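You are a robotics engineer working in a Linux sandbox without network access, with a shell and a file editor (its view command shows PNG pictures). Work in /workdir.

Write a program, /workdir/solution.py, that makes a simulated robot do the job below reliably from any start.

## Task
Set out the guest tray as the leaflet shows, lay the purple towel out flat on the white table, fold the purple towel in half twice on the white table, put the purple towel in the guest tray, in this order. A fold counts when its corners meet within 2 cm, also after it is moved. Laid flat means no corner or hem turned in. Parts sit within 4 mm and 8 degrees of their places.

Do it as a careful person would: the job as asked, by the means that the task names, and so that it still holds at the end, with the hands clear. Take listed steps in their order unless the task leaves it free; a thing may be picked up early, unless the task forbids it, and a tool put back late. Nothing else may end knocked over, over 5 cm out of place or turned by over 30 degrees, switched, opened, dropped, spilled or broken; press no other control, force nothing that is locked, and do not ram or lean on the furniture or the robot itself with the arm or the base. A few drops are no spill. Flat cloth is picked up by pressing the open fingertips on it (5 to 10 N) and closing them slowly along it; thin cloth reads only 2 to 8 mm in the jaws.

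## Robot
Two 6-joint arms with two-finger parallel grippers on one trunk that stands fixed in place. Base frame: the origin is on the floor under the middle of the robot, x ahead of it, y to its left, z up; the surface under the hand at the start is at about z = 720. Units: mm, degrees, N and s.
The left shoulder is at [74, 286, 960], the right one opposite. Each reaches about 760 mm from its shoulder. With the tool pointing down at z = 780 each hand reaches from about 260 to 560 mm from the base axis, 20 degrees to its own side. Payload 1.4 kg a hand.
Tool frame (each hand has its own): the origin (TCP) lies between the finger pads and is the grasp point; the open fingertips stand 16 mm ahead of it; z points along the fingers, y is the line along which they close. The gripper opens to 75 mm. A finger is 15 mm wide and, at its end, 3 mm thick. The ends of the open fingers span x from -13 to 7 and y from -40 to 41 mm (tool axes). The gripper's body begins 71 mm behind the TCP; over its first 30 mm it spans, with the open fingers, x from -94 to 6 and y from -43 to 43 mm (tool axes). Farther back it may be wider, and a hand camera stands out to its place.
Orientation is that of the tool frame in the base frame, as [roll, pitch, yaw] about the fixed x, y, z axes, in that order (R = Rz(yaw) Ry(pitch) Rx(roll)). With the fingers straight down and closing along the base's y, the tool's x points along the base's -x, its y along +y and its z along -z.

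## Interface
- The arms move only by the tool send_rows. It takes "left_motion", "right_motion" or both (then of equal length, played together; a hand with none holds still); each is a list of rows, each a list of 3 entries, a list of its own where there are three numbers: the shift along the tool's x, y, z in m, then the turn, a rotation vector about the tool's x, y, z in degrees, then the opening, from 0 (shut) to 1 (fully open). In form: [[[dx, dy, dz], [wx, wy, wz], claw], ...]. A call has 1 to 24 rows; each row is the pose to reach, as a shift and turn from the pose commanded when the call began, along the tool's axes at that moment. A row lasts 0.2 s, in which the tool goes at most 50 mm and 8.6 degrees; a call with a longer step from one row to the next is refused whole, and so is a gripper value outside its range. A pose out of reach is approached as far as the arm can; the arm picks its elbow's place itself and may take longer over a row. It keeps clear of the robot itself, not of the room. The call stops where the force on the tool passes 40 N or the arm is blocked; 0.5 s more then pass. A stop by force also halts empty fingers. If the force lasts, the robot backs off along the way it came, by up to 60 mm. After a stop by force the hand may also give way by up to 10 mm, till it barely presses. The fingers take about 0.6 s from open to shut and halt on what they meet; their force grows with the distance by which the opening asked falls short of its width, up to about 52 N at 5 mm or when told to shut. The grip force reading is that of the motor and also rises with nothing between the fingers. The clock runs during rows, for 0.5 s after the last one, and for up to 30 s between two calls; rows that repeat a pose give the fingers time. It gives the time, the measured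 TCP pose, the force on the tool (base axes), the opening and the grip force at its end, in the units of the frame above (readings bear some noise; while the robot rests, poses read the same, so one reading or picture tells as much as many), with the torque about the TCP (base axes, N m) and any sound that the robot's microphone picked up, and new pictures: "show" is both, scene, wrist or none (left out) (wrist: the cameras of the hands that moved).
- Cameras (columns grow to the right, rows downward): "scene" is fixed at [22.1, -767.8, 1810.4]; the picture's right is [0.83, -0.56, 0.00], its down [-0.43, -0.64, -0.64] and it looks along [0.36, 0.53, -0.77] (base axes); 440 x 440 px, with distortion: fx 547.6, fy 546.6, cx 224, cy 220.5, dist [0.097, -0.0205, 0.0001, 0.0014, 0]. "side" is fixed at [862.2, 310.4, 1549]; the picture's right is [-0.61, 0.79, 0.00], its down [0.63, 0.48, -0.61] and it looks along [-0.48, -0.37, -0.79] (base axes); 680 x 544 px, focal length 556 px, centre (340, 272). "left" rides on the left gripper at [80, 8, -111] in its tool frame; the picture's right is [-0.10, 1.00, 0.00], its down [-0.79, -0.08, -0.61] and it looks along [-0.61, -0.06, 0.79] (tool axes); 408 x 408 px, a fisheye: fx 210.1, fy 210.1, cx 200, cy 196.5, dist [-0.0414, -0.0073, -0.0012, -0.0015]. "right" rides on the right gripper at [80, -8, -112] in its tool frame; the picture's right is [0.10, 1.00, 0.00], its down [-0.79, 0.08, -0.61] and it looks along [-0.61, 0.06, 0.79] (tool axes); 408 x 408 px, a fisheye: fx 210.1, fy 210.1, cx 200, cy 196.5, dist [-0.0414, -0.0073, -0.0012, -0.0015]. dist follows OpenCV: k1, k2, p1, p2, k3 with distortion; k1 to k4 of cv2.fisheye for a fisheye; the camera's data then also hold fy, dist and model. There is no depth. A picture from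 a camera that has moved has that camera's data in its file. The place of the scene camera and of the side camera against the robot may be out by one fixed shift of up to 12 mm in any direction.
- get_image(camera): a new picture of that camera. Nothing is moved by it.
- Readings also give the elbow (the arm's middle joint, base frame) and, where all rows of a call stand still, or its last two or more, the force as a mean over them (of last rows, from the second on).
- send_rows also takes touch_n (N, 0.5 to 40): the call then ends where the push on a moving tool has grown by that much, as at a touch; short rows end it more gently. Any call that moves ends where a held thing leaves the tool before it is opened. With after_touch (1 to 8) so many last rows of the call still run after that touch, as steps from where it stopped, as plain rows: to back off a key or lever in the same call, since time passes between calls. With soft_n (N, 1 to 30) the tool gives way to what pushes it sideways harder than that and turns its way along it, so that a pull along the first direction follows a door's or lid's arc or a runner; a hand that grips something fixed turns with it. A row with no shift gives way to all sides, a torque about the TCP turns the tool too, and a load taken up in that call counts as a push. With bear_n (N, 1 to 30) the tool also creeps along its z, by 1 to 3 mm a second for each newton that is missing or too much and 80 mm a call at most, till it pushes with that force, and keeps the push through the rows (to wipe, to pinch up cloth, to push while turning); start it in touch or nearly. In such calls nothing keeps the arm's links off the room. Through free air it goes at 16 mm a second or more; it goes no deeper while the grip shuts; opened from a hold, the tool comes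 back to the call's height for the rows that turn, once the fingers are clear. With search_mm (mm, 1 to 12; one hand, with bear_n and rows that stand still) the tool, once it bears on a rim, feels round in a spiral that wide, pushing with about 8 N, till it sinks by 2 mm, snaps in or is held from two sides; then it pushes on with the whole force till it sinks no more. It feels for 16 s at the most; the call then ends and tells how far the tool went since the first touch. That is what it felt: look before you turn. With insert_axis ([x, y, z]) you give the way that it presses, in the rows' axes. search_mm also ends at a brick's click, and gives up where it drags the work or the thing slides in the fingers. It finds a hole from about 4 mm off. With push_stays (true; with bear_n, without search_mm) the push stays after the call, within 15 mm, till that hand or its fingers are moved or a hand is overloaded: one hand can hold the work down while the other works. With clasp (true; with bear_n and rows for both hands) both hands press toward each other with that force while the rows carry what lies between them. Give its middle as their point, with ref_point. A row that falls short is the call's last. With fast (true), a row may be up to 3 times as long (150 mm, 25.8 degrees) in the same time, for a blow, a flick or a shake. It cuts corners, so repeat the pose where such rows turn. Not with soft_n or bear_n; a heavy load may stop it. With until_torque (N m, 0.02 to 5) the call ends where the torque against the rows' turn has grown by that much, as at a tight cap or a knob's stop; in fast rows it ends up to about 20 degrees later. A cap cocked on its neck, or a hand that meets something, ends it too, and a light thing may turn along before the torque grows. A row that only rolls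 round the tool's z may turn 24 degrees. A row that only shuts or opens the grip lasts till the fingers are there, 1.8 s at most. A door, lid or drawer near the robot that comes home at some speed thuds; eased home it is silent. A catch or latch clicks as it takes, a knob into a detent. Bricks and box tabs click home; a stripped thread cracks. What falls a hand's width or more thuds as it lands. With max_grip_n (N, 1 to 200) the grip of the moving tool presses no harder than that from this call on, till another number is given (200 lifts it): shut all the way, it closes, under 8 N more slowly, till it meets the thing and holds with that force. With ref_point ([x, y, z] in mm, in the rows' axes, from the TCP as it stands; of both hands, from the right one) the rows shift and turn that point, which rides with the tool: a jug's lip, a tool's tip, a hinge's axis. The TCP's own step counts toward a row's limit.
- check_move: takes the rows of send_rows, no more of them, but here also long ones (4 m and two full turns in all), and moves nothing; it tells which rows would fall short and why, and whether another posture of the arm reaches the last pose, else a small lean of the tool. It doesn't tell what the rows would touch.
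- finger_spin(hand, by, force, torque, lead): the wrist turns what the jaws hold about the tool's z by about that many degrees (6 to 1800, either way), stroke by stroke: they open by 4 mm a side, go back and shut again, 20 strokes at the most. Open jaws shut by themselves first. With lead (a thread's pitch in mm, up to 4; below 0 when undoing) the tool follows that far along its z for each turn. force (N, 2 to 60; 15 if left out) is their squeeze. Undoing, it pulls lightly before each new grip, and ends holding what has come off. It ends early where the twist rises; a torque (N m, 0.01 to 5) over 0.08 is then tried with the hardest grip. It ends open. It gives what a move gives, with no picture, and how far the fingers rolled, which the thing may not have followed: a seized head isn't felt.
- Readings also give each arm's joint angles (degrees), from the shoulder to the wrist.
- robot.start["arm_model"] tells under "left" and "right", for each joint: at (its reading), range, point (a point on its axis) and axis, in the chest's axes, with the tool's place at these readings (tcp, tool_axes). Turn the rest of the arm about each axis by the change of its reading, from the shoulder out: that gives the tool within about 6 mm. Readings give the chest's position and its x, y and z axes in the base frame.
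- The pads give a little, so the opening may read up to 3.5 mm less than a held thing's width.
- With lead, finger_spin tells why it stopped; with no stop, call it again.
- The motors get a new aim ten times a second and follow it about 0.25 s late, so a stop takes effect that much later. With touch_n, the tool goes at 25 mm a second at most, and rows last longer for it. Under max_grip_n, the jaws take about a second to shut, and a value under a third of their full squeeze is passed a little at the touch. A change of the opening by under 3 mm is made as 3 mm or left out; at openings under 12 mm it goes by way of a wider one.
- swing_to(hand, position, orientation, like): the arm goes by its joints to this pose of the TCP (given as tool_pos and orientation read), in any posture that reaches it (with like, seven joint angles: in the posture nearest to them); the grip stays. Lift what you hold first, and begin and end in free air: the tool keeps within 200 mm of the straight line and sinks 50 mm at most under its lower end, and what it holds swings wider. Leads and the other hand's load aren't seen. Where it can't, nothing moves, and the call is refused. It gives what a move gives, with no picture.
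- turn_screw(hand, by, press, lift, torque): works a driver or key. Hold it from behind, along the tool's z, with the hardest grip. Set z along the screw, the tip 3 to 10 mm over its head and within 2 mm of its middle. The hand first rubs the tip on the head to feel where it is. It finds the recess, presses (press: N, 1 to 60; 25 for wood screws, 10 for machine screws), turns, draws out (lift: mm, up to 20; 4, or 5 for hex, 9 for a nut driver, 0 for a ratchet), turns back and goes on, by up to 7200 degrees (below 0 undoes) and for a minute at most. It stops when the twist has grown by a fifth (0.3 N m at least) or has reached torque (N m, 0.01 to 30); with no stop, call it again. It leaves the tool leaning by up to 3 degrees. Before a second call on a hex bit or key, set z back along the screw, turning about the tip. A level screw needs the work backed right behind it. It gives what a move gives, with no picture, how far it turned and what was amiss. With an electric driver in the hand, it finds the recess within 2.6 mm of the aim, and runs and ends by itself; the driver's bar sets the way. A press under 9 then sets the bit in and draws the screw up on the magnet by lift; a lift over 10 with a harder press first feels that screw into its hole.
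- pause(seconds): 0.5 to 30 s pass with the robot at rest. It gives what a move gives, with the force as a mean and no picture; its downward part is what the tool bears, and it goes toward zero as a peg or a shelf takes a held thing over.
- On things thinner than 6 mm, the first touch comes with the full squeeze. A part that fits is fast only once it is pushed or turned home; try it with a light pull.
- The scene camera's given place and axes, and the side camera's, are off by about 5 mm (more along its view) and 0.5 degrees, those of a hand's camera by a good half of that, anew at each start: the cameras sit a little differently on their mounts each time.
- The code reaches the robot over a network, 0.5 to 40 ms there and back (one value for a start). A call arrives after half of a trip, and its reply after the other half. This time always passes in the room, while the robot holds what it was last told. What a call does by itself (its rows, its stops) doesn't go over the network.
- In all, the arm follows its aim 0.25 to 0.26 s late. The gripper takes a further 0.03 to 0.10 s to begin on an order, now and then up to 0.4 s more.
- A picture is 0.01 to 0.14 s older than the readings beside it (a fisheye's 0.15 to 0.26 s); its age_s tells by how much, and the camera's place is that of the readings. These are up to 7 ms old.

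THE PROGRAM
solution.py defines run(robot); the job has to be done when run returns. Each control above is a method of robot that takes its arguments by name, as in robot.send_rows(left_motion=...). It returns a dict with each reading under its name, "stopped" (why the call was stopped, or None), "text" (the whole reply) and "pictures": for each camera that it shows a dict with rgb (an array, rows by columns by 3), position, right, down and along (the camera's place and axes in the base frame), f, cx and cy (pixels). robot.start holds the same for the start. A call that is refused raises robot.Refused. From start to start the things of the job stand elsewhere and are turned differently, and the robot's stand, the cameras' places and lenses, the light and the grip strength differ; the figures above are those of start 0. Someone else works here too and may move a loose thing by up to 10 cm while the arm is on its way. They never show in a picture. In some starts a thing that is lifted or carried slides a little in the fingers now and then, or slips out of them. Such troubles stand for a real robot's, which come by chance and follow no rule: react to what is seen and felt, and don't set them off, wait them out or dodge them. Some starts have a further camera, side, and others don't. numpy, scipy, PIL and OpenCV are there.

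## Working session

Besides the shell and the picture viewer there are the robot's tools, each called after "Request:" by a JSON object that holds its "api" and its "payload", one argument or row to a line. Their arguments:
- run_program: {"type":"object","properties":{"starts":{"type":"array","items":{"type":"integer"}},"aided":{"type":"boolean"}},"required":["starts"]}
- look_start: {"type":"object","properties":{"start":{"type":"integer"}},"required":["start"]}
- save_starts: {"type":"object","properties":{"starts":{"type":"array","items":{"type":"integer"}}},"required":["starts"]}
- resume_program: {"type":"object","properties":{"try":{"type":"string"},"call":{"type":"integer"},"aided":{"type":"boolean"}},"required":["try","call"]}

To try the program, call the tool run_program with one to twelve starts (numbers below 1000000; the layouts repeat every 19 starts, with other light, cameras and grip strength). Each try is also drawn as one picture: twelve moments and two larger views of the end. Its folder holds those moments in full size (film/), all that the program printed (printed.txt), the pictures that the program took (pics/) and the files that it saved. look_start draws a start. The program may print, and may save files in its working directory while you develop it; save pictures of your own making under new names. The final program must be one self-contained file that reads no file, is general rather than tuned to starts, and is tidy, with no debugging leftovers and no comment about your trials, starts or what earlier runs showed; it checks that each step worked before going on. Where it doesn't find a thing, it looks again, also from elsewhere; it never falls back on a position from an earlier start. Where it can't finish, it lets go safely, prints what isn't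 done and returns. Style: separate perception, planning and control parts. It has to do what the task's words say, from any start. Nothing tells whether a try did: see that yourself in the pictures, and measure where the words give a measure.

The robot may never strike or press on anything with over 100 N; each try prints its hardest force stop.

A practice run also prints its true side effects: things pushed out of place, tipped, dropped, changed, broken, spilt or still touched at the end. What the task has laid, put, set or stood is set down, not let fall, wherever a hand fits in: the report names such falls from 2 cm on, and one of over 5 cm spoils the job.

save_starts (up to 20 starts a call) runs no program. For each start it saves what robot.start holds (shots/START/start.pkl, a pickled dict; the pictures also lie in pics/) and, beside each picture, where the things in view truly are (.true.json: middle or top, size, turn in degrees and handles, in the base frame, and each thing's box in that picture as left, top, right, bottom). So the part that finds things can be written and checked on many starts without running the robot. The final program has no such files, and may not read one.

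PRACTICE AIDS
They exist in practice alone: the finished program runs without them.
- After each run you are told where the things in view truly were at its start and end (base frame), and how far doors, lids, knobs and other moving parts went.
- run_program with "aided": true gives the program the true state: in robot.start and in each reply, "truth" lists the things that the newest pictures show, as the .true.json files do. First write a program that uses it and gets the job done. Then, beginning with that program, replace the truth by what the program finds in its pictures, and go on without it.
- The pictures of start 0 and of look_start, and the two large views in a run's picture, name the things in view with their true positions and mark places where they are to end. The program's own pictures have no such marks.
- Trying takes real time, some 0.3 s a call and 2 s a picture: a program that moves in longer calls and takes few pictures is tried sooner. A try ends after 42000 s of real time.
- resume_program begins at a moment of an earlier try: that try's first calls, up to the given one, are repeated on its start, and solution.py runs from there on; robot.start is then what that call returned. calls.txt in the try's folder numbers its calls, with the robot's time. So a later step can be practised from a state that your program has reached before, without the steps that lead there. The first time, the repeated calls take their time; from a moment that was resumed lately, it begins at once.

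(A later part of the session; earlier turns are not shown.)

```bash
cd /workdir && cat src/i_towel_plan.py src/m_towel.py
```

```text
# =============================================================================
# Planning: the towel
# =============================================================================

AHEAD, LEFT = vec(1.0, 0.0), vec(0.0, 1.0)


class Workplace:
    """Where the towel is worked on: left of the board, clear of the robot, in reach of both hands."""

    def __init__(self, board):
        self.board_side = board.p[1] + BOARD_HALF[1]
        self.right = float(np.clip(55.0, self.board_side + 45, self.board_side + 140))
        self.middle = self.right + TOWEL_WIDTH / 2
        self.near = max(240.0, board.p[0] - BOARD_HALF[0] - 10)
        self.far = 695.0
        self.first_fold = 292.0
        self.bounds = vec(130.0, self.board_side - 120), vec(800.0, self.board_side + 520)


class Pull:
    """Fingertips pressed on the cloth at `start` draw it to `end`, while the hand turns from `yaw` to `end_yaw`."""

    def __init__(self, start, end, yaw, end_yaw):
        self.start, self.end, self.yaw, self.end_yaw = start, end, yaw, end_yaw


def next_pull(towel, place):
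    """The pull that takes the towel further toward lying flat in its place; None once it does."""
    far, near = (towel.far_right + towel.far_left) / 2, (towel.near_right + towel.near_left) / 2
    far_way = -left_of(unit(towel.far_left - towel.far_right))
    near_way = -left_of(unit(towel.near_left - towel.near_right))
    slack = TOWEL_LENGTH - towel.lengths
    misplaced = (min(towel.near_right[0], towel.near_left[0]) < 218 or towel.near_right[0] > place.near + 70
                 or abs(heading(near_way)) > 14 or not -30 < near[1] - place.middle < 45)
    if slack.max() < 9 and not misplaced:
        return None
    room_ahead = place.far - far[0]
    if slack.min() > 40 or misplaced:
        if room_ahead > 30:
            return Pull(far - far_way * 22, vec(place.far - 22, place.middle + 10), heading(far_way), 0.0)
        return Pull(near + near_way * 22, vec(place.near + 22, place.middle), heading(near_way), 0.0)
    side = towel.left * (80 if slack[1] > slack[0] else -80)
    if near[0] - place.near > room_ahead:
        start, way = near + near_way * 22 + side, -towel.ahead
    else:
        start, way = far - far_way * 22 + side, towel.ahead
    return Pull(start, start + way * (slack.max() + 15), heading(towel.ahead), heading(towel.ahead))


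class End:
    """One end of the edge that a fold takes over, with the corner that it has to meet."""

    def __init__(self, arm, corner, goal, side, inset, lean, hem):
        self.arm, self.corner, self.goal, self.side = arm, corner, goal, side
        self.inset, self.lean, self.hem = inset, lean, hem


class Fold:
    """An edge is pinched near both its ends, lifted, and laid over onto the edge across from it.

    One finger stands on the table and one on the cloth, `bite` from the edge. The tuck between them
    unrolls the way the edge is carried.
    """

    def __init__(self, ends, way, length, layers, bite, skew, line):
        self.ends, self.way, self.length, self.layers = ends, way, length, layers
        self.bite, self.skew, self.line = bite, skew, line
        self.opening = bite + 18.0
        self.top = TABLE + layers * LAYER
        self.free = length / 2 - bite

    def yaw(self, way=None):
        return heading(self.way if way is None else way) + self.skew

    def pinch_pose(self, end):
        inner = end.corner + self.way * self.bite - end.side * end.inset
        closing = direction(self.yaw() + 90)
        middle = inner - closing * np.sign(closing @ self.way) * self.opening / 2
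        return tips_level_at(end.arm.model, at_height(middle, TABLE + self.layers), self.yaw(), end.lean)

    def raised(self):
        """Poses that lift the edge and draw the rest of the cloth till its middle is near the fold's line."""
        way, poses = self.line.normal, {}
        middle = np.mean([end.arm.tip[:2] for end in self.ends], axis=0)
        span = norm(self.ends[0].arm.tip[:2] - self.ends[1].arm.tip[:2])
        for end in self.ends:
            side = left_of(way) * np.sign(left_of(way) @ end.side)
            place = self.line.point - way * 38 + side * span / 2
            poses[end.arm] = [end.arm.pose.shifted(UP * 30),
                              tips_at(end.arm.model, at_height(place, TABLE + 1.42 * self.free - 19), self.yaw(way), end.lean)]
        return poses

    def square_to_goals(self):
        across = unit(self.ends[0].goal - self.ends[1].goal)
        self.way = left_of(across) * np.sign(left_of(across) @ self.way)
        self.ends[0].side, self.ends[1].side = across, -across

    def pose(self, end, short, height):
        place = end.goal - self.way * short - end.side * end.inset
        return tips_at(end.arm.model, at_height(place, self.top + height), self.yaw(), end.lean)

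    def arc(self, end, lowest):
        """Keeps the lifted cloth just slack enough that the fold doesn't roll beyond the middle."""
        heights = np.linspace(self.free, lowest, 4)
        return [self.pose(end, height + self.bite + spare, height) for height, spare in zip(heights, (22, 4, -8, -17))]


def first_fold(towel, place, left, right):
    ends = [End(right, towel.near_right, towel.far_right, -towel.left, 20.0, 0.0, False),
            End(left, towel.near_left, towel.far_left, towel.left, 20.0, 0.0, False)]
    return Fold(ends, towel.ahead, TOWEL_LENGTH, 1, 40.0, 90.0, Line(vec(place.first_fold, place.middle), AHEAD))


def second_fold(towel, place, left, right):
    ends = [End(right, towel.near_right, towel.near_left, -towel.ahead, 24.0, 14.0, False),
            End(left, towel.far_right, towel.far_left, towel.ahead, 26.0, 0.0, True)]
    line = Line(vec(place.first_fold + TOWEL_LENGTH / 4 - 2, place.right - 5), LEFT)
    return Fold(ends, towel.left, TOWEL_WIDTH, 2, 44.0, -72.0, line)


# =============================================================================
# The job: the towel
# =============================================================================

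PINCH_PRESS = 8.0
PULL_PRESS = 5.0
LEAST_CLOTH = 1.5


class TowelWork:
    def __init__(self, body, scene):
        self.body, self.scene = body, scene
        self.left, self.right = body.left, body.right
        self.place = Workplace(scene.board)

    def park_right(self):
        arm = self.right
        arm.move(in_reach(arm.model, at_height(arm.pose.p, max(arm.pose.p[2], 870)), arm.pose.yaw - 180),
                 in_reach(arm.model, (330, self.place.board_side - 190, 920), 50.0))

    def survey(self, layers, xs):
        """The towel's outline, seen by the left hand from above these x; once more from higher up if need be."""
        arm, views = self.left, []
        for z, sideways in ((930, 0), (990, 50), (990, -50)):
            for x in sorted(xs, key=lambda x: abs(x - arm.pose.p[0])):
                y = self.place.middle + (30 if layers < 4 else -60) + sideways
                arm.move(in_reach(arm.model, (x, y, z), 0.0), opening=0, dwell=2)
                views.append(arm.picture())
            towel = find_towel(ClothSight(*views), TABLE + layers * LAYER, *self.place.bounds)
            if towel is not None:
                trace("survey", towel.corners.astype(int).tolist(), towel.lengths, towel.widths, truth=True)  #dev
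                self.sight = ClothSight(*views)
                return towel
        raise Trouble("the towel isn't found")

    def lay_flat(self):
        for _ in range(8):
            towel = self.survey(1, (340, 520))
            pull = next_pull(towel, self.place)
            if pull is None:
                return towel
            self.draw(pull)
        raise Trouble("the towel doesn't lie flat")

    def draw(self, pull):
        arm = self.left
        count = math.ceil(norm(pull.end - pull.start) / 45)

        def pose(share, z):
            point = at_height(pull.start + (pull.end - pull.start) * share, z)
            clear_of_body = min(0.0, (point[0] - 295) * 0.3)
            return tips_level_at(arm.model, point, pull.yaw + (pull.end_yaw - pull.yaw) * share, clear_of_body, 22.0)

        touch = pose(0, TABLE + 2)
        arm.move(touch.shifted(UP * 70), touch.shifted(UP * 12), opening=FULL_OPENING)
        self.press({arm: touch}, PULL_PRESS)
        z = TABLE + 2 + arm.pose.p[2] - touch.p[2]
        arm.move(*[pose((k + 1) / count, z) for k in range(count)], stride=20, swing=4)
        trace("drawn", pull.start, pull.end, arm.tip, arm.force, "z", round(z))  #dev
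        arm.shift(UP * 6, rows=2, press=0)
        arm.shift(UP * 50)

    def press(self, poses, force):
        """Sets the fingertips down at these poses and presses with about this force."""
        self.body.move({arm: [pose] for arm, pose in poses.items()}, rows=3, dwell=1, press=force)
        trace("pressed", *[(arm.tip, arm.force) for arm in poses])  #dev
        for _ in range(2):
            for arm in poses:
                arm.aim.press = max(arm.force[2], 0.0)
            if all(abs(arm.force[2] - force) < 2.5 for arm in poses):
                return
            self.body.move({arm: [at_level(pose, min(pose.p[2], arm.pose.p[2]) if arm.force[2] < 2 else arm.pose.p[2])]
                            for arm, pose in poses.items()}, rows=2, press=force)

    def pinch(self, poses, way, opening):
        """Presses the open fingertips down and shuts them slowly, the hands giving way along `way`."""
        arms = list(poses)
        self.press(poses, PINCH_PRESS)
        goals = {arm: [arm.pose.shifted(at_height(way * opening / 4, 0))] for arm in arms}
        for _ in range(3):
            rows = max(2, round(max(arm.aim.opening for arm in arms) / 8))
            if not self.body.move(goals, rows=rows, dwell=1, opening=0, press=PINCH_PRESS):
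                break
            for arm in arms:
                arm.aim.opening = arm.width
        trace("pinched", *[(arm.tip, arm.force, arm.width) for arm in arms])  #dev
        self.body.move({arm: [arm.pose.shifted(UP * 3)] for arm in arms}, rows=2, opening=0, press=0)

    def take_edge(self, fold):
        arms = [end.arm for end in fold.ends]
        for end in reversed(fold.ends):
            pose = fold.pinch_pose(end)
            end.arm.move(pose.shifted(UP * 90), pose.shifted(UP * 30), opening=fold.opening, dwell=2)
        for end in fold.ends:
            lines = ClothSight(end.arm.picture()).corner(end.corner, -fold.way, end.side, fold.top, 22.0,
                                                         (fold.layers == 1, end.hem))
            trace("corner", end.corner, lines and lines[0].meet(lines[1]), truth=True)  #dev
            if lines is not None:
                end.corner = lines[0].meet(lines[1])
        poses = {end.arm: fold.pinch_pose(end) for end in fold.ends}
        self.body.move({arm: [pose.shifted(UP * 10)] for arm, pose in poses.items()}, rows=2)
        self.body.settle({arm: pose.shifted(UP * 10) for arm, pose in poses.items()}, tolerance=2.0, tries=1)
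        self.pinch(poses, fold.way, fold.opening)
        if min(arm.width for arm in arms) < LEAST_CLOTH:
            raise Trouble("the towel's edge isn't in the fingers")

    def find_goals(self, fold, reach):
        sights = {}
        for end in fold.ends:
            sights[end] = ClothSight(end.arm.picture())
            lines = sights[end].corner(end.goal, fold.way, end.side, fold.top, reach, (fold.layers == 1, end.hem))
            trace("goal", end.goal, lines and lines[0].meet(lines[1]), truth=end is fold.ends[1])  #dev
            if lines is not None:
                end.goal = lines[0].meet(lines[1])
        fold.square_to_goals()
        return sights

    def shortfall(self, fold, end, sight):
        """By how much the laid-over edge will stay short of its goal, from how much cloth the fold has taken."""
        inside = end.goal - end.side * 45
        loop = sight.edge(inside - fold.way * fold.length / 2, -fold.way, 60.0, fold.top + 3, 30.0)
        by_loop = loop and 2 * (-loop.beyond(inside) - fold.length / 2 + 4)
        stripe = fold.layers == 1 and sight.stripe(inside - fold.way * (2 * STRIPE_PITCH + 10), fold.way, 60.0, fold.top + 6) or None
        by_stripe = stripe and stripe.beyond(inside) - 2 * STRIPE_PITCH
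        trace("short", end.arm.side, "loop", by_loop and round(by_loop, 1), "stripe", by_stripe and round(by_stripe, 1), "tip", round((end.goal - end.arm.tip[:2]) @ fold.way), round((end.goal - end.arm.tip[:2]) @ end.side), round(end.arm.tip[2]), "w", end.arm.width)  #dev
        return by_stripe

    def fold(self, fold):
        self.take_edge(fold)
        self.body.move(fold.raised(), stride=24, swing=6, dwell=2)
        fold.way = fold.line.normal
        for end in fold.ends:
            end.side = left_of(fold.way) * np.sign(left_of(fold.way) @ end.side)
            end.goal = end.arm.tip[:2] + fold.way * (fold.length / 2 + 38) + end.side * end.inset
        self.find_goals(fold, 45.0)
        lowest = 58.0 if fold.layers == 1 else 48.0
        self.body.move({end.arm: fold.arc(end, lowest) for end in fold.ends}, stride=22, swing=6, dwell=2)
        short = {end: lowest + fold.bite - 17 for end in fold.ends}
        for _ in range(3):
            sights = self.find_goals(fold, 12.0)
            missing = {end: self.shortfall(fold, end, sights[end]) or 0.0 for end in fold.ends}
            if max(missing.values()) < 4:
                break
            for end in fold.ends:
                short[end] = (end.goal - end.arm.tip[:2]) @ fold.way - np.clip(missing[end], 0, 20)
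            self.body.move({end.arm: [fold.pose(end, short[end], lowest)] for end in fold.ends}, rows=2, dwell=1)
        self.body.move({end.arm: [fold.pose(end, short[end] - TUNE["on", fold.layers], TUNE["low", fold.layers])] for end in fold.ends}, rows=3, dwell=2)
        sights = self.find_goals(fold, 12.0)  #dev
        [self.shortfall(fold, end, sights[end]) for end in fold.ends]  #dev
        self.unroll([end.arm for end in fold.ends], fold.way)

    def unroll(self, arms, way):
        """Opens the fingers with the trailing one at rest, then lets that one sweep the tuck open."""
        self.body.move({arm: [arm.pose.shifted(at_height(way * TUNE["sweep"][0], 4))] for arm in arms}, rows=4, dwell=1, opening=44)
        self.body.move({arm: [arm.pose.shifted(at_height(way * TUNE["sweep"][1], 22)), arm.pose.shifted(at_height(way * TUNE["sweep"][1], 110))]
                        for arm in arms}, stride=20)

    def fold_once(self, towel):
        self.fold(first_fold(towel, self.place, self.left, self.right))
        self.park_right()
        return self.survey(2, (410,))

    def fold_again(self, towel):
        self.fold(second_fold(towel, self.place, self.left, self.right))
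        self.park_right()
        return self.survey(4, (410,))


def at_level(pose, z):
    return Pose(at_height(pose.p, z), pose.R)
```

```bash
cd /workdir && cat src/a_geometry.py src/b_shapes.py src/k_scene.py exp/dev.py build.py
```

```text
import math

import cv2
import numpy as np
from scipy import ndimage, optimize
from scipy.spatial.transform import Rotation

# =============================================================================
# Geometry
# =============================================================================

UP = np.array([0.0, 0.0, 1.0])
FINGERS_DOWN = np.diag([-1.0, 1.0, -1.0])


def vec(*values):
    return np.array(values, float)


def norm(v):
    return float(np.linalg.norm(v))


def unit(v):
    return np.asarray(v, float) / max(norm(v), 1e-9)


def at_height(xy, z):
    return vec(xy[0], xy[1], z)


def heading(v):
    return math.degrees(math.atan2(v[1], v[0]))


def direction(degrees):
    return vec(math.cos(math.radians(degrees)), math.sin(math.radians(degrees)))


def wrap(degrees, period=360.0):
    return (degrees + period / 2) % period - period / 2


def turn(rotation_vector):
    """Rotation matrix of a rotation vector in degrees."""
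    return cv2.Rodrigues(np.radians(np.asarray(rotation_vector, float)))[0]


def turn_vector(matrix):
    return Rotation.from_matrix(matrix).as_rotvec(degrees=True)


def hand_axes(yaw=0.0, lean=0.0, towards=None):
    """Fingers down, turned by yaw, their tips then swung by lean to the heading `towards`."""
    way = direction(yaw if towards is None else towards)
    return turn(vec(way[1], -way[0], 0.0) * lean) @ turn([0, 0, yaw]) @ FINGERS_DOWN


class Pose:
    """A rigid frame: place p in mm and axes R as columns."""

    def __init__(self, p=(0.0, 0.0, 0.0), R=None):
        self.p = np.array(p, float)
        self.R = np.eye(3) if R is None else np.array(R, float)

    def __matmul__(self, other):
        return Pose(self.p + self.R @ other.p, self.R @ other.R)

    def inverse(self):
        return Pose(-self.R.T @ self.p, self.R.T)

    def outward(self, points):
        return np.asarray(points, float) @ self.R.T + self.p

    def inward(self, points):
        return (np.asarray(points, float) - self.p) @ self.R

    def shifted(self, shift):
        return Pose(self.p + shift, self.R)

    def nudged(self, step):
        """Shifted by step[:3] and turned about its own origin by step[3:], in outer axes."""
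        return Pose(self.p + step[:3], turn(step[3:]) @ self.R)

    def step_to(self, other):
        return np.r_[other.p - self.p, turn_vector(other.R @ self.R.T)]

    def blend(self, other, share):
        return self.nudged(self.step_to(other) * share)

    @property
    def yaw(self):
        return heading(self.R[:, 0])


# =============================================================================
# Known shapes (mm). The world frame is the base frame, levelled on the tray.
# =============================================================================

TABLE = 720.0
BOARD = 728.0
TRAY_FLOOR = 734.0
TRAY_TOP = 754.0

# In the tray's frame: its middle is the origin, and the towel bay is on the +y side.
TRAY_HALF = vec(134.0, 153.0)
TRAY_WALL = 6.0
DIVIDER_Y = -36.1
BOTTLE_RINGS = [vec(x, -61.5) for x in (96.0, 32.0, -32.0, -96.0)]
JAR_RING = vec(63.8, -114.1)
DISH_FRAME = vec(-64.5, -113.0)
BAY = vec(0.0, 57.0)
BOARD_MIDDLE = vec(-10.3, -77.3)
BOARD_HALF = vec(165.0, 240.0)

# In the tool frame, with y counted from a finger's pad.
FULL_OPENING = 75.0
FINGERTIP = 16.0
FINGER_Z = vec(14.0, 6.0, -4.0, -16.0, -28.0, -40.0, -60.0)
FINGER_BACK_X = vec(-7.1, -14.5, -21.6, -29.1, -36.2, -45.0, -80.0)
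FINGER_OUTER_Y = vec(-0.3, 2.3, 4.0, 6.1, 11.1, 16.1, 24.5)
FINGER_FRONT_X = 9.5
FINGER_END = vec(5.85, 1.5, FINGERTIP)

TOWEL_LENGTH = 410.0
TOWEL_WIDTH = 270.0
STRIPE_PITCH = TOWEL_LENGTH / 6
STRIPE_WIDTH = 8.0
LAYER = 4.5


# =============================================================================
# The job: finding the tray, and teaching each arm where it truly is
# =============================================================================


class Scene:
    """Where the tray and its board are. Every picture that shows the tray refines the model of its arm."""

    def __init__(self, body):
        self.body = body
        self.tray = self.board = None

    def look(self, arm):
        view = arm.picture()
        fit = fit_tray(view, self.tray, vec(3, 3, 3, 0.6, 0.6, 0.6), (5, 3, 2, 2))
        if fit.share < 0.4 and fit.agreeing < 150 and self._find_moved_tray(view):
            return view
        if fit.agreeing > 45 and fit.share > 0.4:
            view.camera = view.camera.nudged(fit.values)
            arm.model.learn(arm.joints, arm.mount, view.camera, fit.information)
        return view

    def _find_moved_tray(self, view):
        rough = search_tray(view, self.tray.yaw + np.arange(-30.0, 31.0, 5.0))
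        if rough is None:
            return False
        fit = fit_tray(view, rough, vec(15, 15, 1, 0.2, 0.2, 4), (10, 7, 5, 3, 2, 2))
        if fit.agreeing < 150 or fit.share < 0.6:
            return False
        tray = view.camera @ view.camera.nudged(fit.values).inverse() @ rough
        self.tray = on_floor(tray.outward(UP * TRAY_TOP), tray.yaw)
        return True

    def sight_tray(self, arm):
        """Teaches an arm that may still be far off; tells whether its picture showed the tray."""
        view = arm.picture()
        arm.learn_mount(view)
        tray = self.tray or search_tray(view)
        if tray is None:
            return False
        for start in (view.camera, match_tray_area(view, tray)):
            view.camera = start
            for reaches in ((12, 9, 7, 5, 3, 2), (4, 3, 2, 2)):
                fit = fit_tray(view, tray, vec(60, 60, 60, 10, 10, 10), reaches)
                view.camera = view.camera.nudged(fit.values)
            if fit.agreeing > 130 and fit.share > 0.55:
                if self.tray is None:
                    self.tray, self.board = tray, tray @ on_floor(BOARD_MIDDLE)
                arm.model.learn(arm.joints, arm.mount, view.camera, fit.information)
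                return True
        return False

    def find_tray(self):
        left, right = self.body.left, self.body.right
        if self.sight_tray(left) or self.sight_tray(right):
            return
        for y in (-200.0, -350.0, -80.0):
            right.move(Pose((380, y, 980), hand_axes()), dwell=2)
            if self.sight_tray(right):
                return
        raise Trouble("the tray isn't found")

    def teach(self, arm, poses):
        seen = 0
        for pose in poses:
            if arm.model.room(pose) > 5:
                arm.move(pose, dwell=2)
                seen += self.sight_tray(arm)
        if seen < 2:
            raise Trouble(f"the {arm.side} hand's camera doesn't show the tray clearly")
# ---------------------------------------------------------------- development harness
import os, pickle, builtins, traceback
np.set_printoptions(precision=1, suppress=True, linewidth=220)
START = int(os.getcwd().split('start')[-1].split('_')[0]) if 'start' in os.getcwd() else 0
VARIANT = START // 19
_out = open('out.txt', 'w') if 'runs' in os.getcwd() else None
def say(*a): builtins.print(*a, file=_out, flush=True)
def wall():
    open('.t', 'w').write('x'); return os.stat('.t').st_mtime
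class Recorder:
    def __init__(s, robot):
        s.robot = robot; s.start = robot.start; s.Refused = robot.Refused; s.truth = {}; s.n = 0; s.t0 = wall(); s.f = open('log.pkl', 'wb'); s.clock = 0
        s.keep('start', {}, robot.start)
    def keep(s, name, kw, res):
        for t in res.get('truth', []): s.truth[t['name']] = t
        s.clock = res.get('clock', s.clock)
        pickle.dump((name, kw, res), s.f); s.f.flush(); return res
    def __getattr__(s, name):
        def call(**kw):
            s.n += 1
            res = s.keep(name, kw, getattr(s.robot, name)(**kw))
            odd = [f'{k}:{str(v)[:70]}' for k, v in res.items() if ('short' in k or 'sound' in k or 'reach' in k) and v]
            if res.get('stopped') or odd: say(f'   #{s.n} t={s.clock}', (res.get('stopped') or '')[:90], odd or '')
            return res
        return call
    def mark(s, *a): say(f'#{s.n} t={s.clock:.0f} w={wall() - s.t0:.0f}', *a)
    def towel(s, tag='', cam=None):
        if cam: s.get_image(camera=cam)
        t = s.truth['purple towel']; C = np.array(t['own_corners'])
        s.mark('TOWEL', tag, C.astype(int).tolist(), 'sides', np.linalg.norm(C - np.roll(C, -1, 0), axis=1).astype(int), 'top', t['top_z'], 'open', t['lies_open']); return C
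REC = []
def fmt(a):
    if isinstance(a, (tuple, list)) and any(isinstance(b, np.ndarray) for b in a): return ' '.join(fmt(b) for b in a) + ' |'
    return str(np.round(a).astype(int).tolist()).replace(' ', '') if isinstance(a, np.ndarray) else str(a).replace(', ', ',')
def trace(*a, truth=False):
    t = REC[0].truth.get('purple towel') if truth else None
    REC[0].mark(*[fmt(b) for b in a], *(['TRUE', fmt(np.array(t['own_corners'])), t['lies_open']] if t else []))
def begin(robot, teach=('left', 'right')):
    rec = Recorder(robot); REC[:] = [rec]; body = Body(rec); scene = Scene(body); L, R = body.left, body.right
    if rec.truth:
        t = rec.truth['bamboo guest tray']['centre']; scene.tray = on_floor(t); scene.board = scene.tray @ on_floor(BOARD_MIDDLE)
    rec.fake = getattr(type(robot), 'fake', False)
    if rec.fake: scene.sight_tray = lambda arm: True; scene.look = lambda arm: None
    scene.find_tray(); T = scene.tray.p
    def P(x, y, z, *a): return Pose((T[0] + x, T[1] + y, z), hand_axes(*a))
    if 'left' in teach:
        scene.teach(L, [in_reach(L.model, (T[0] + x, T[1] + y, z), yaw, lean) for x, y, z, yaw, lean in ((-20, 150, 890, -70, 10), (70, 130, 860, -20, 15), (20, 110, 900, 50, 0))])
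    L.move(Pose((330, max(T[1] + 450, 250), 930), hand_axes(0, 10)))
    if 'right' in teach:
        scene.teach(R, [in_reach(R.model, (T[0] + x, T[1] + y, z), yaw, lean) for x, y, z, yaw, lean in ((0, -120, 930, 0, 10), (0, -60, 880, -60, 0), (20, 0, 880, 30, 20), (-30, 130, 880, 80, 25))])
    rec.mark('taught')
    return rec, body, scene, L, R
def run(robot):
    try: experiment(robot)
    except Exception: say('CRASH', *[l.split(', ', 1)[-1][:150] for l in traceback.format_exc().split('\n')[1:] if l.startswith('  File') or not l.startswith(' ')][-6:]); builtins.print('failed, see out.txt')
import glob,sys
def source(final=False):
    text=''.join(open(f).read() for f in sorted(glob.glob('/workdir/src/*.py')))
    return ''.join(l for l in text.splitlines(True) if not(final and l.rstrip().endswith('#dev')))
if __name__=='__main__':
    open('/workdir/lib.py','w').write(source()+'\ndef trace(*a,**k): pass\n')
    if len(sys.argv)>1: open('/workdir/solution.py','w').write(source(True) if sys.argv[1]=='final' else source()+'\n\n'+open('/workdir/exp/dev.py').read()+'\n\n'+open(sys.argv[1]).read())
```

```bash
cd /workdir && cat src/f_towel.py src/g_kinematics.py
```

```text
# =============================================================================
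# Perception: the towel
# =============================================================================

CLOTH_RIM = 2.5
HEM_BAND = 7.5


def left_of(way):
    return vec(-way[1], way[0])


class Line:
    """A line on the table through `point`; `normal` points off the cloth."""

    def __init__(self, point, normal):
        self.point, self.normal = np.array(point[:2], float), unit(normal)

    def beyond(self, point):
        return float((point[:2] - self.point) @ self.normal)

    def moved(self, distance):
        return Line(self.point + self.normal * distance, self.normal)

    def foot(self, point):
        return point[:2] - self.normal * self.beyond(point)

    def meet(self, other):
        return np.linalg.solve([self.normal, other.normal], [self.normal @ self.point, other.normal @ other.point])


class ClothSight:
    """What a few pictures show of the purple cloth, asked for by places in the world."""

    def __init__(self, *views):
        self.views = views
        self.layers = []
        for view in views:
            purple = np.clip(view.saturation / 0.3 - 0.5, 0, 1) * view.coloured(268, 27, 0.0, 25)
            self.layers.append(np.dstack([purple, view.unknown()]).astype(np.float32))

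    def purple(self, places, z):
        """From 0 to 1 at each place, as the nearest camera that sees it has it; nan where none does."""
        points = np.concatenate([places, np.full(places.shape[:-1] + (1,), z)], axis=-1)
        result, nearest = np.full(places.shape[:-1], np.nan), np.full(places.shape[:-1], np.inf)
        for view, layers in zip(self.views, self.layers):
            values = sample(layers, view.project(points))
            distance = np.linalg.norm(points - view.camera.p, axis=-1)
            better = (values[..., 1] < 0.1) & (distance < nearest)
            result[better], nearest[better] = values[..., 0][better], distance[better]
        return result

    def border(self, middle, normal, length, z, reach=20.0, outermost=False):
        """The line near `middle` where the purple ends toward `normal`; None if it isn't seen."""
        along, offsets = np.arange(-length / 2, length / 2 + 1, 3.0), np.arange(-reach - 10, reach + 4, 0.5)
        side = left_of(normal)
        profiles = self.purple(middle + along[:, None, None] * side + offsets[None, :, None] * normal, z)
        found = []
        for place, profile in zip(along, profiles):
            ends = [k for k in np.flatnonzero((profile[:-1] > 0.5) & (profile[1:] <= 0.5))
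                    if 20 <= k < len(offsets) - 6 and (profile[k - 20:k] > 0.5).all() and (profile[k + 1:k + 6] <= 0.5).all()]
            if ends:
                found.append((place, offsets[ends].max() if outermost else min(offsets[ends], key=abs)))
        if len(found) < 5:
            return None
        places, shifts = np.array(found).T
        weights = (np.abs(shifts - np.median(shifts)) < 4 + 0.1 * length) * 1.0
        design = np.c_[np.ones(len(places)), places]
        for scale in (6.0, 3.0, 2.0, 2.0):
            shift, slope = np.linalg.solve(design.T @ (design * weights[:, None]) + np.diag([1e-6, 150.0]),
                                           design.T @ (weights * shifts))
            weights = 1 / (1 + ((shifts - shift - slope * places) / scale) ** 2) ** 2
        if weights.sum() < 3.5:
            return None
        return Line(middle + normal * (shift + 0.25), normal - slope * side)

    def edge(self, middle, normal, length, z, reach=20.0, hem=False):
        """An outer edge of the cloth. At a hem a white band lies beyond the purple."""
        line = self.border(middle, normal, length, z, reach, outermost=not hem)
        return line and line.moved(HEM_BAND if hem else -CLOTH_RIM)

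    def stripe(self, middle, normal, length, z, reach=28.0):
        near = self.border(middle - normal * STRIPE_WIDTH / 2, normal, length, z, reach)
        far = near and self.border(near.point + near.normal * STRIPE_WIDTH, -near.normal, length, z, 7.0)
        return far and Line((near.point + far.point) / 2, near.normal - far.normal)

    def corner(self, guess, way, side, z, reach=20.0, hems=(True, False)):
        """The edges that face `way` and `side` and meet near the guess; None unless both are seen."""
        lines = [Line(guess, way), Line(guess, side)]
        for search in (reach, 8.0):
            for k in (1, 0):
                own, other = lines[k], lines[1 - k]
                middle = own.foot(own.meet(other) - other.normal * 45)
                lines[k] = self.edge(middle, own.normal, 66.0, z, search, hems[k])
                if lines[k] is None:
                    return None
        return lines


class Outline:
    """The towel as it lies: its corners far right, far left, near left and near right, and the area it covers."""

    def __init__(self, corners, area):
        self.corners, self.area = np.array(corners), area
        self.far_right, self.far_left, self.near_left, self.near_right = self.corners
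        self.middle = self.corners.mean(axis=0)
        self.ahead = unit(self.far_right + self.far_left - self.near_left - self.near_right)
        self.left = left_of(self.ahead)
        self.lengths = vec(norm(self.far_right - self.near_right), norm(self.far_left - self.near_left))
        self.widths = vec(norm(self.near_left - self.near_right), norm(self.far_left - self.far_right))


def find_towel(sight, z, near_corner, far_corner):
    """The outline of the largest piece of purple cloth between these bounds; None unless it is seen well."""
    cell = 2.0
    places = np.stack(np.meshgrid(*[np.arange(low, high, cell) for low, high in zip(near_corner, far_corner)],
                                  indexing="ij"), axis=-1)
    purple = sight.purple(places, z)
    cloth = cv2.morphologyEx((purple > 0.5).astype(np.uint8), cv2.MORPH_OPEN, np.ones((3, 3)))
    cloth = ndimage.binary_fill_holes(cv2.morphologyEx(cloth, cv2.MORPH_CLOSE, np.ones((11, 11)), borderValue=0))
    labels, count = ndimage.label(cloth)
    if count == 0:
        return None
    cloth = labels == 1 + np.argmax(np.bincount(labels.ravel())[1:])
    around = ndimage.binary_dilation(cloth, iterations=3) & ~cloth
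    if cloth.sum() * cell ** 2 < 12000 or np.isnan(purple[around]).mean() > 0.25:
        return None
    slopes = np.array(np.gradient(cv2.GaussianBlur(np.nan_to_num(purple, nan=1.0), (0, 0), 1.5)))
    across_stripes = np.sum((slopes[0] + 1j * slopes[1])[ndimage.binary_erosion(cloth, iterations=6)] ** 2)
    ahead = direction(np.angle(across_stripes, deg=True) / 2)
    points, corners = places[cloth], []
    for end, flank in ((1, -1), (1, 1), (-1, 1), (-1, -1)):
        way, side = ahead * end, left_of(ahead) * flank
        rough = points[np.argmax(points @ (way + side))]
        lines = sight.corner(rough, way, side, z, 14.0)
        fine = rough if lines is None else lines[0].meet(lines[1])
        corners.append(fine if norm(fine - rough) < 14 else rough)
    return Outline(corners, cloth.sum() * cell ** 2)


# =============================================================================
# The arm's model: kinematics, and how far the true hand is from the read one
# =============================================================================


def read_pose(readings, side):
    axes = Rotation.from_euler("xyz", readings[side + "_orientation"], degrees=True).as_matrix()
    return Pose(readings[side + "_tool_pos"], axes)


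class ArmModel:
    """An arm's chain with its errors: joint offsets, sag under its weight, and shifts at the base and the hand."""

    SPREAD = np.r_[[5.0], [3.0] * 5, [0.7] * 3, [15.0] * 3, [4.0] * 3, [1.0] * 3]
    USUAL = np.r_[np.zeros(6), 1.0, -1.3, 1.3, np.zeros(9)]
    UNEXPLAINED = np.diag(vec(0.6, 0.6, 0.6, 0.12, 0.12, 0.12) ** 2)
    FRICTION_LAG = vec(0.16, 0.43, 0.33, 0.16, 0.2, 0.27)
    STIFFNESS = vec(80.0, 70.0, 80.0, 22.0, 16.0, 16.0)

    def __init__(self, start, side):
        model = start["arm_model"][side]
        self.moving = [i for i, axis in enumerate(model["axis"]) if norm(axis) > 0.5]
        self.zero = np.array(model["at"])[self.moving]
        self.limits = np.array(model["range"])[self.moving]
        self.points = np.array(model["point"])[self.moving]
        self.axes = np.array([unit(model["axis"][i]) for i in self.moving])
        self.chest = Pose(start["chest position"], np.array(start["chest axes"]).T)
        self.tool = Pose(model["tcp"], Rotation.from_matrix(np.array(model["tool_axes"]).T).as_matrix())
        self.errors = self.USUAL.copy()
        self.sightings = []

    @property
    def base(self):
        return self.chest.outward(self.points[0])

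    def chain(self, joints):
        """The read pose of the hand, and a point on each joint's axis with that axis."""
        frame, points, axes = self.chest, [], []
        for point, axis, angle in zip(self.points, self.axes, joints - self.zero):
            points.append(frame.outward(point))
            axes.append(frame.R @ axis)
            rotation = turn(axis * angle)
            frame = frame @ Pose(point - rotation @ point, rotation)
        return frame @ self.tool, np.array(points), np.array(axes)

    def true_chain(self, joints, errors=None):
        errors = self.errors if errors is None else errors
        hand, points, axes = self.chain(joints)
        levers = np.array([points[4], points[4], hand.p]) - points[1:4]
        weight = (axes[1:4, 1] * levers[:, 0] - axes[1:4, 0] * levers[:, 1]) / 300.0
        hand, points, axes = self.chain(joints + errors[:6] + np.r_[0, weight * errors[6:9], 0, 0])
        return hand.shifted(errors[9:12]) @ Pose(errors[12:15], turn(errors[15:])), points + errors[9:12], axes

    def lead(self, joints, slack, press):
        """Degrees by which the aim must be ahead of each joint, against its friction and to press down."""
        hand, points, axes = self.chain(joints)
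        torques = -press * np.cross(axes, hand.outward(UP * FINGERTIP) - points)[:, 2] / 1000
        return self.FRICTION_LAG * slack + np.degrees(torques / self.STIFFNESS)

    def solve(self, target, joints, chain=None):
        """Joint angles near the given ones that put the hand at the target; None if there are none."""
        for _ in range(25):
            hand, points, axes = (chain or self.true_chain)(joints)
            miss = hand.step_to(target)
            if norm(miss) < 0.03:
                return joints
            slopes = np.vstack([np.radians(np.cross(axes, hand.p - points)).T, axes.T])
            step = np.linalg.solve(slopes.T @ slopes + 1e-3 * np.eye(6), slopes.T @ miss)
            joints = joints + step * min(1.0, 25.0 / np.abs(step).max())
        return None

    def room(self, target, straightest=25.0):
        """Degrees that the tightest joint has left with the hand at the target; negative if out of reach."""
        outward = heading(target.p - self.base)
        sense = self.axes[0, 2]
        rest = self.zero[0] + sense * wrap(outward - heading(self.tool.p - self.points[0]))
        roll = self.zero[5] + np.sign(self.axes[5, 2]) * wrap(
            heading(target.R[:, 1]) - heading(self.tool.R[:, 1]) - sense * (rest - self.zero[0]))
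        joints = self.solve(target, vec(rest, 35.0, 90.0, 45.0, 90.0, roll))
        if joints is None:
            return -1.0
        return float(min((joints - self.limits[:, 0]).min(), (self.limits[:, 1] - joints).min(), joints[2] - straightest))

    def joints_of(self, readings, side):
        """Joint angles that agree with the finer reading of the tool's pose."""
        rough = np.array(readings[side + "_joint angles"], float)[self.moving]
        fine = self.solve(read_pose(readings, side), rough, self.chain)
        return rough if fine is None else fine

    def learn(self, joints, mount, camera, information):
        """Takes in one measured camera pose and fits the errors to all that were measured."""
        covariance = 0.5 * np.linalg.inv(information + 1e-5 * np.eye(6)) + self.UNEXPLAINED
        weight = np.linalg.cholesky(np.linalg.inv(covariance)).T

        def miss(errors):
            return (self.true_chain(joints, errors)[0] @ mount).step_to(camera)

        steps = 0.05 * np.eye(len(self.errors))
        for _ in range(3):
            here = miss(self.errors)
            slopes = np.stack([(here - miss(self.errors + step)) / 0.05 for step in steps], axis=1)
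            newest = (weight @ slopes, weight @ (here + slopes @ self.errors))
            rows = np.vstack([s[0] for s in self.sightings + [newest]] + [np.diag(1 / self.SPREAD)])
            sides = np.concatenate([s[1] for s in self.sightings + [newest]] + [self.USUAL / self.SPREAD])
            self.errors = np.linalg.lstsq(rows, sides, rcond=None)[0]
        self.sightings.append(newest)
```

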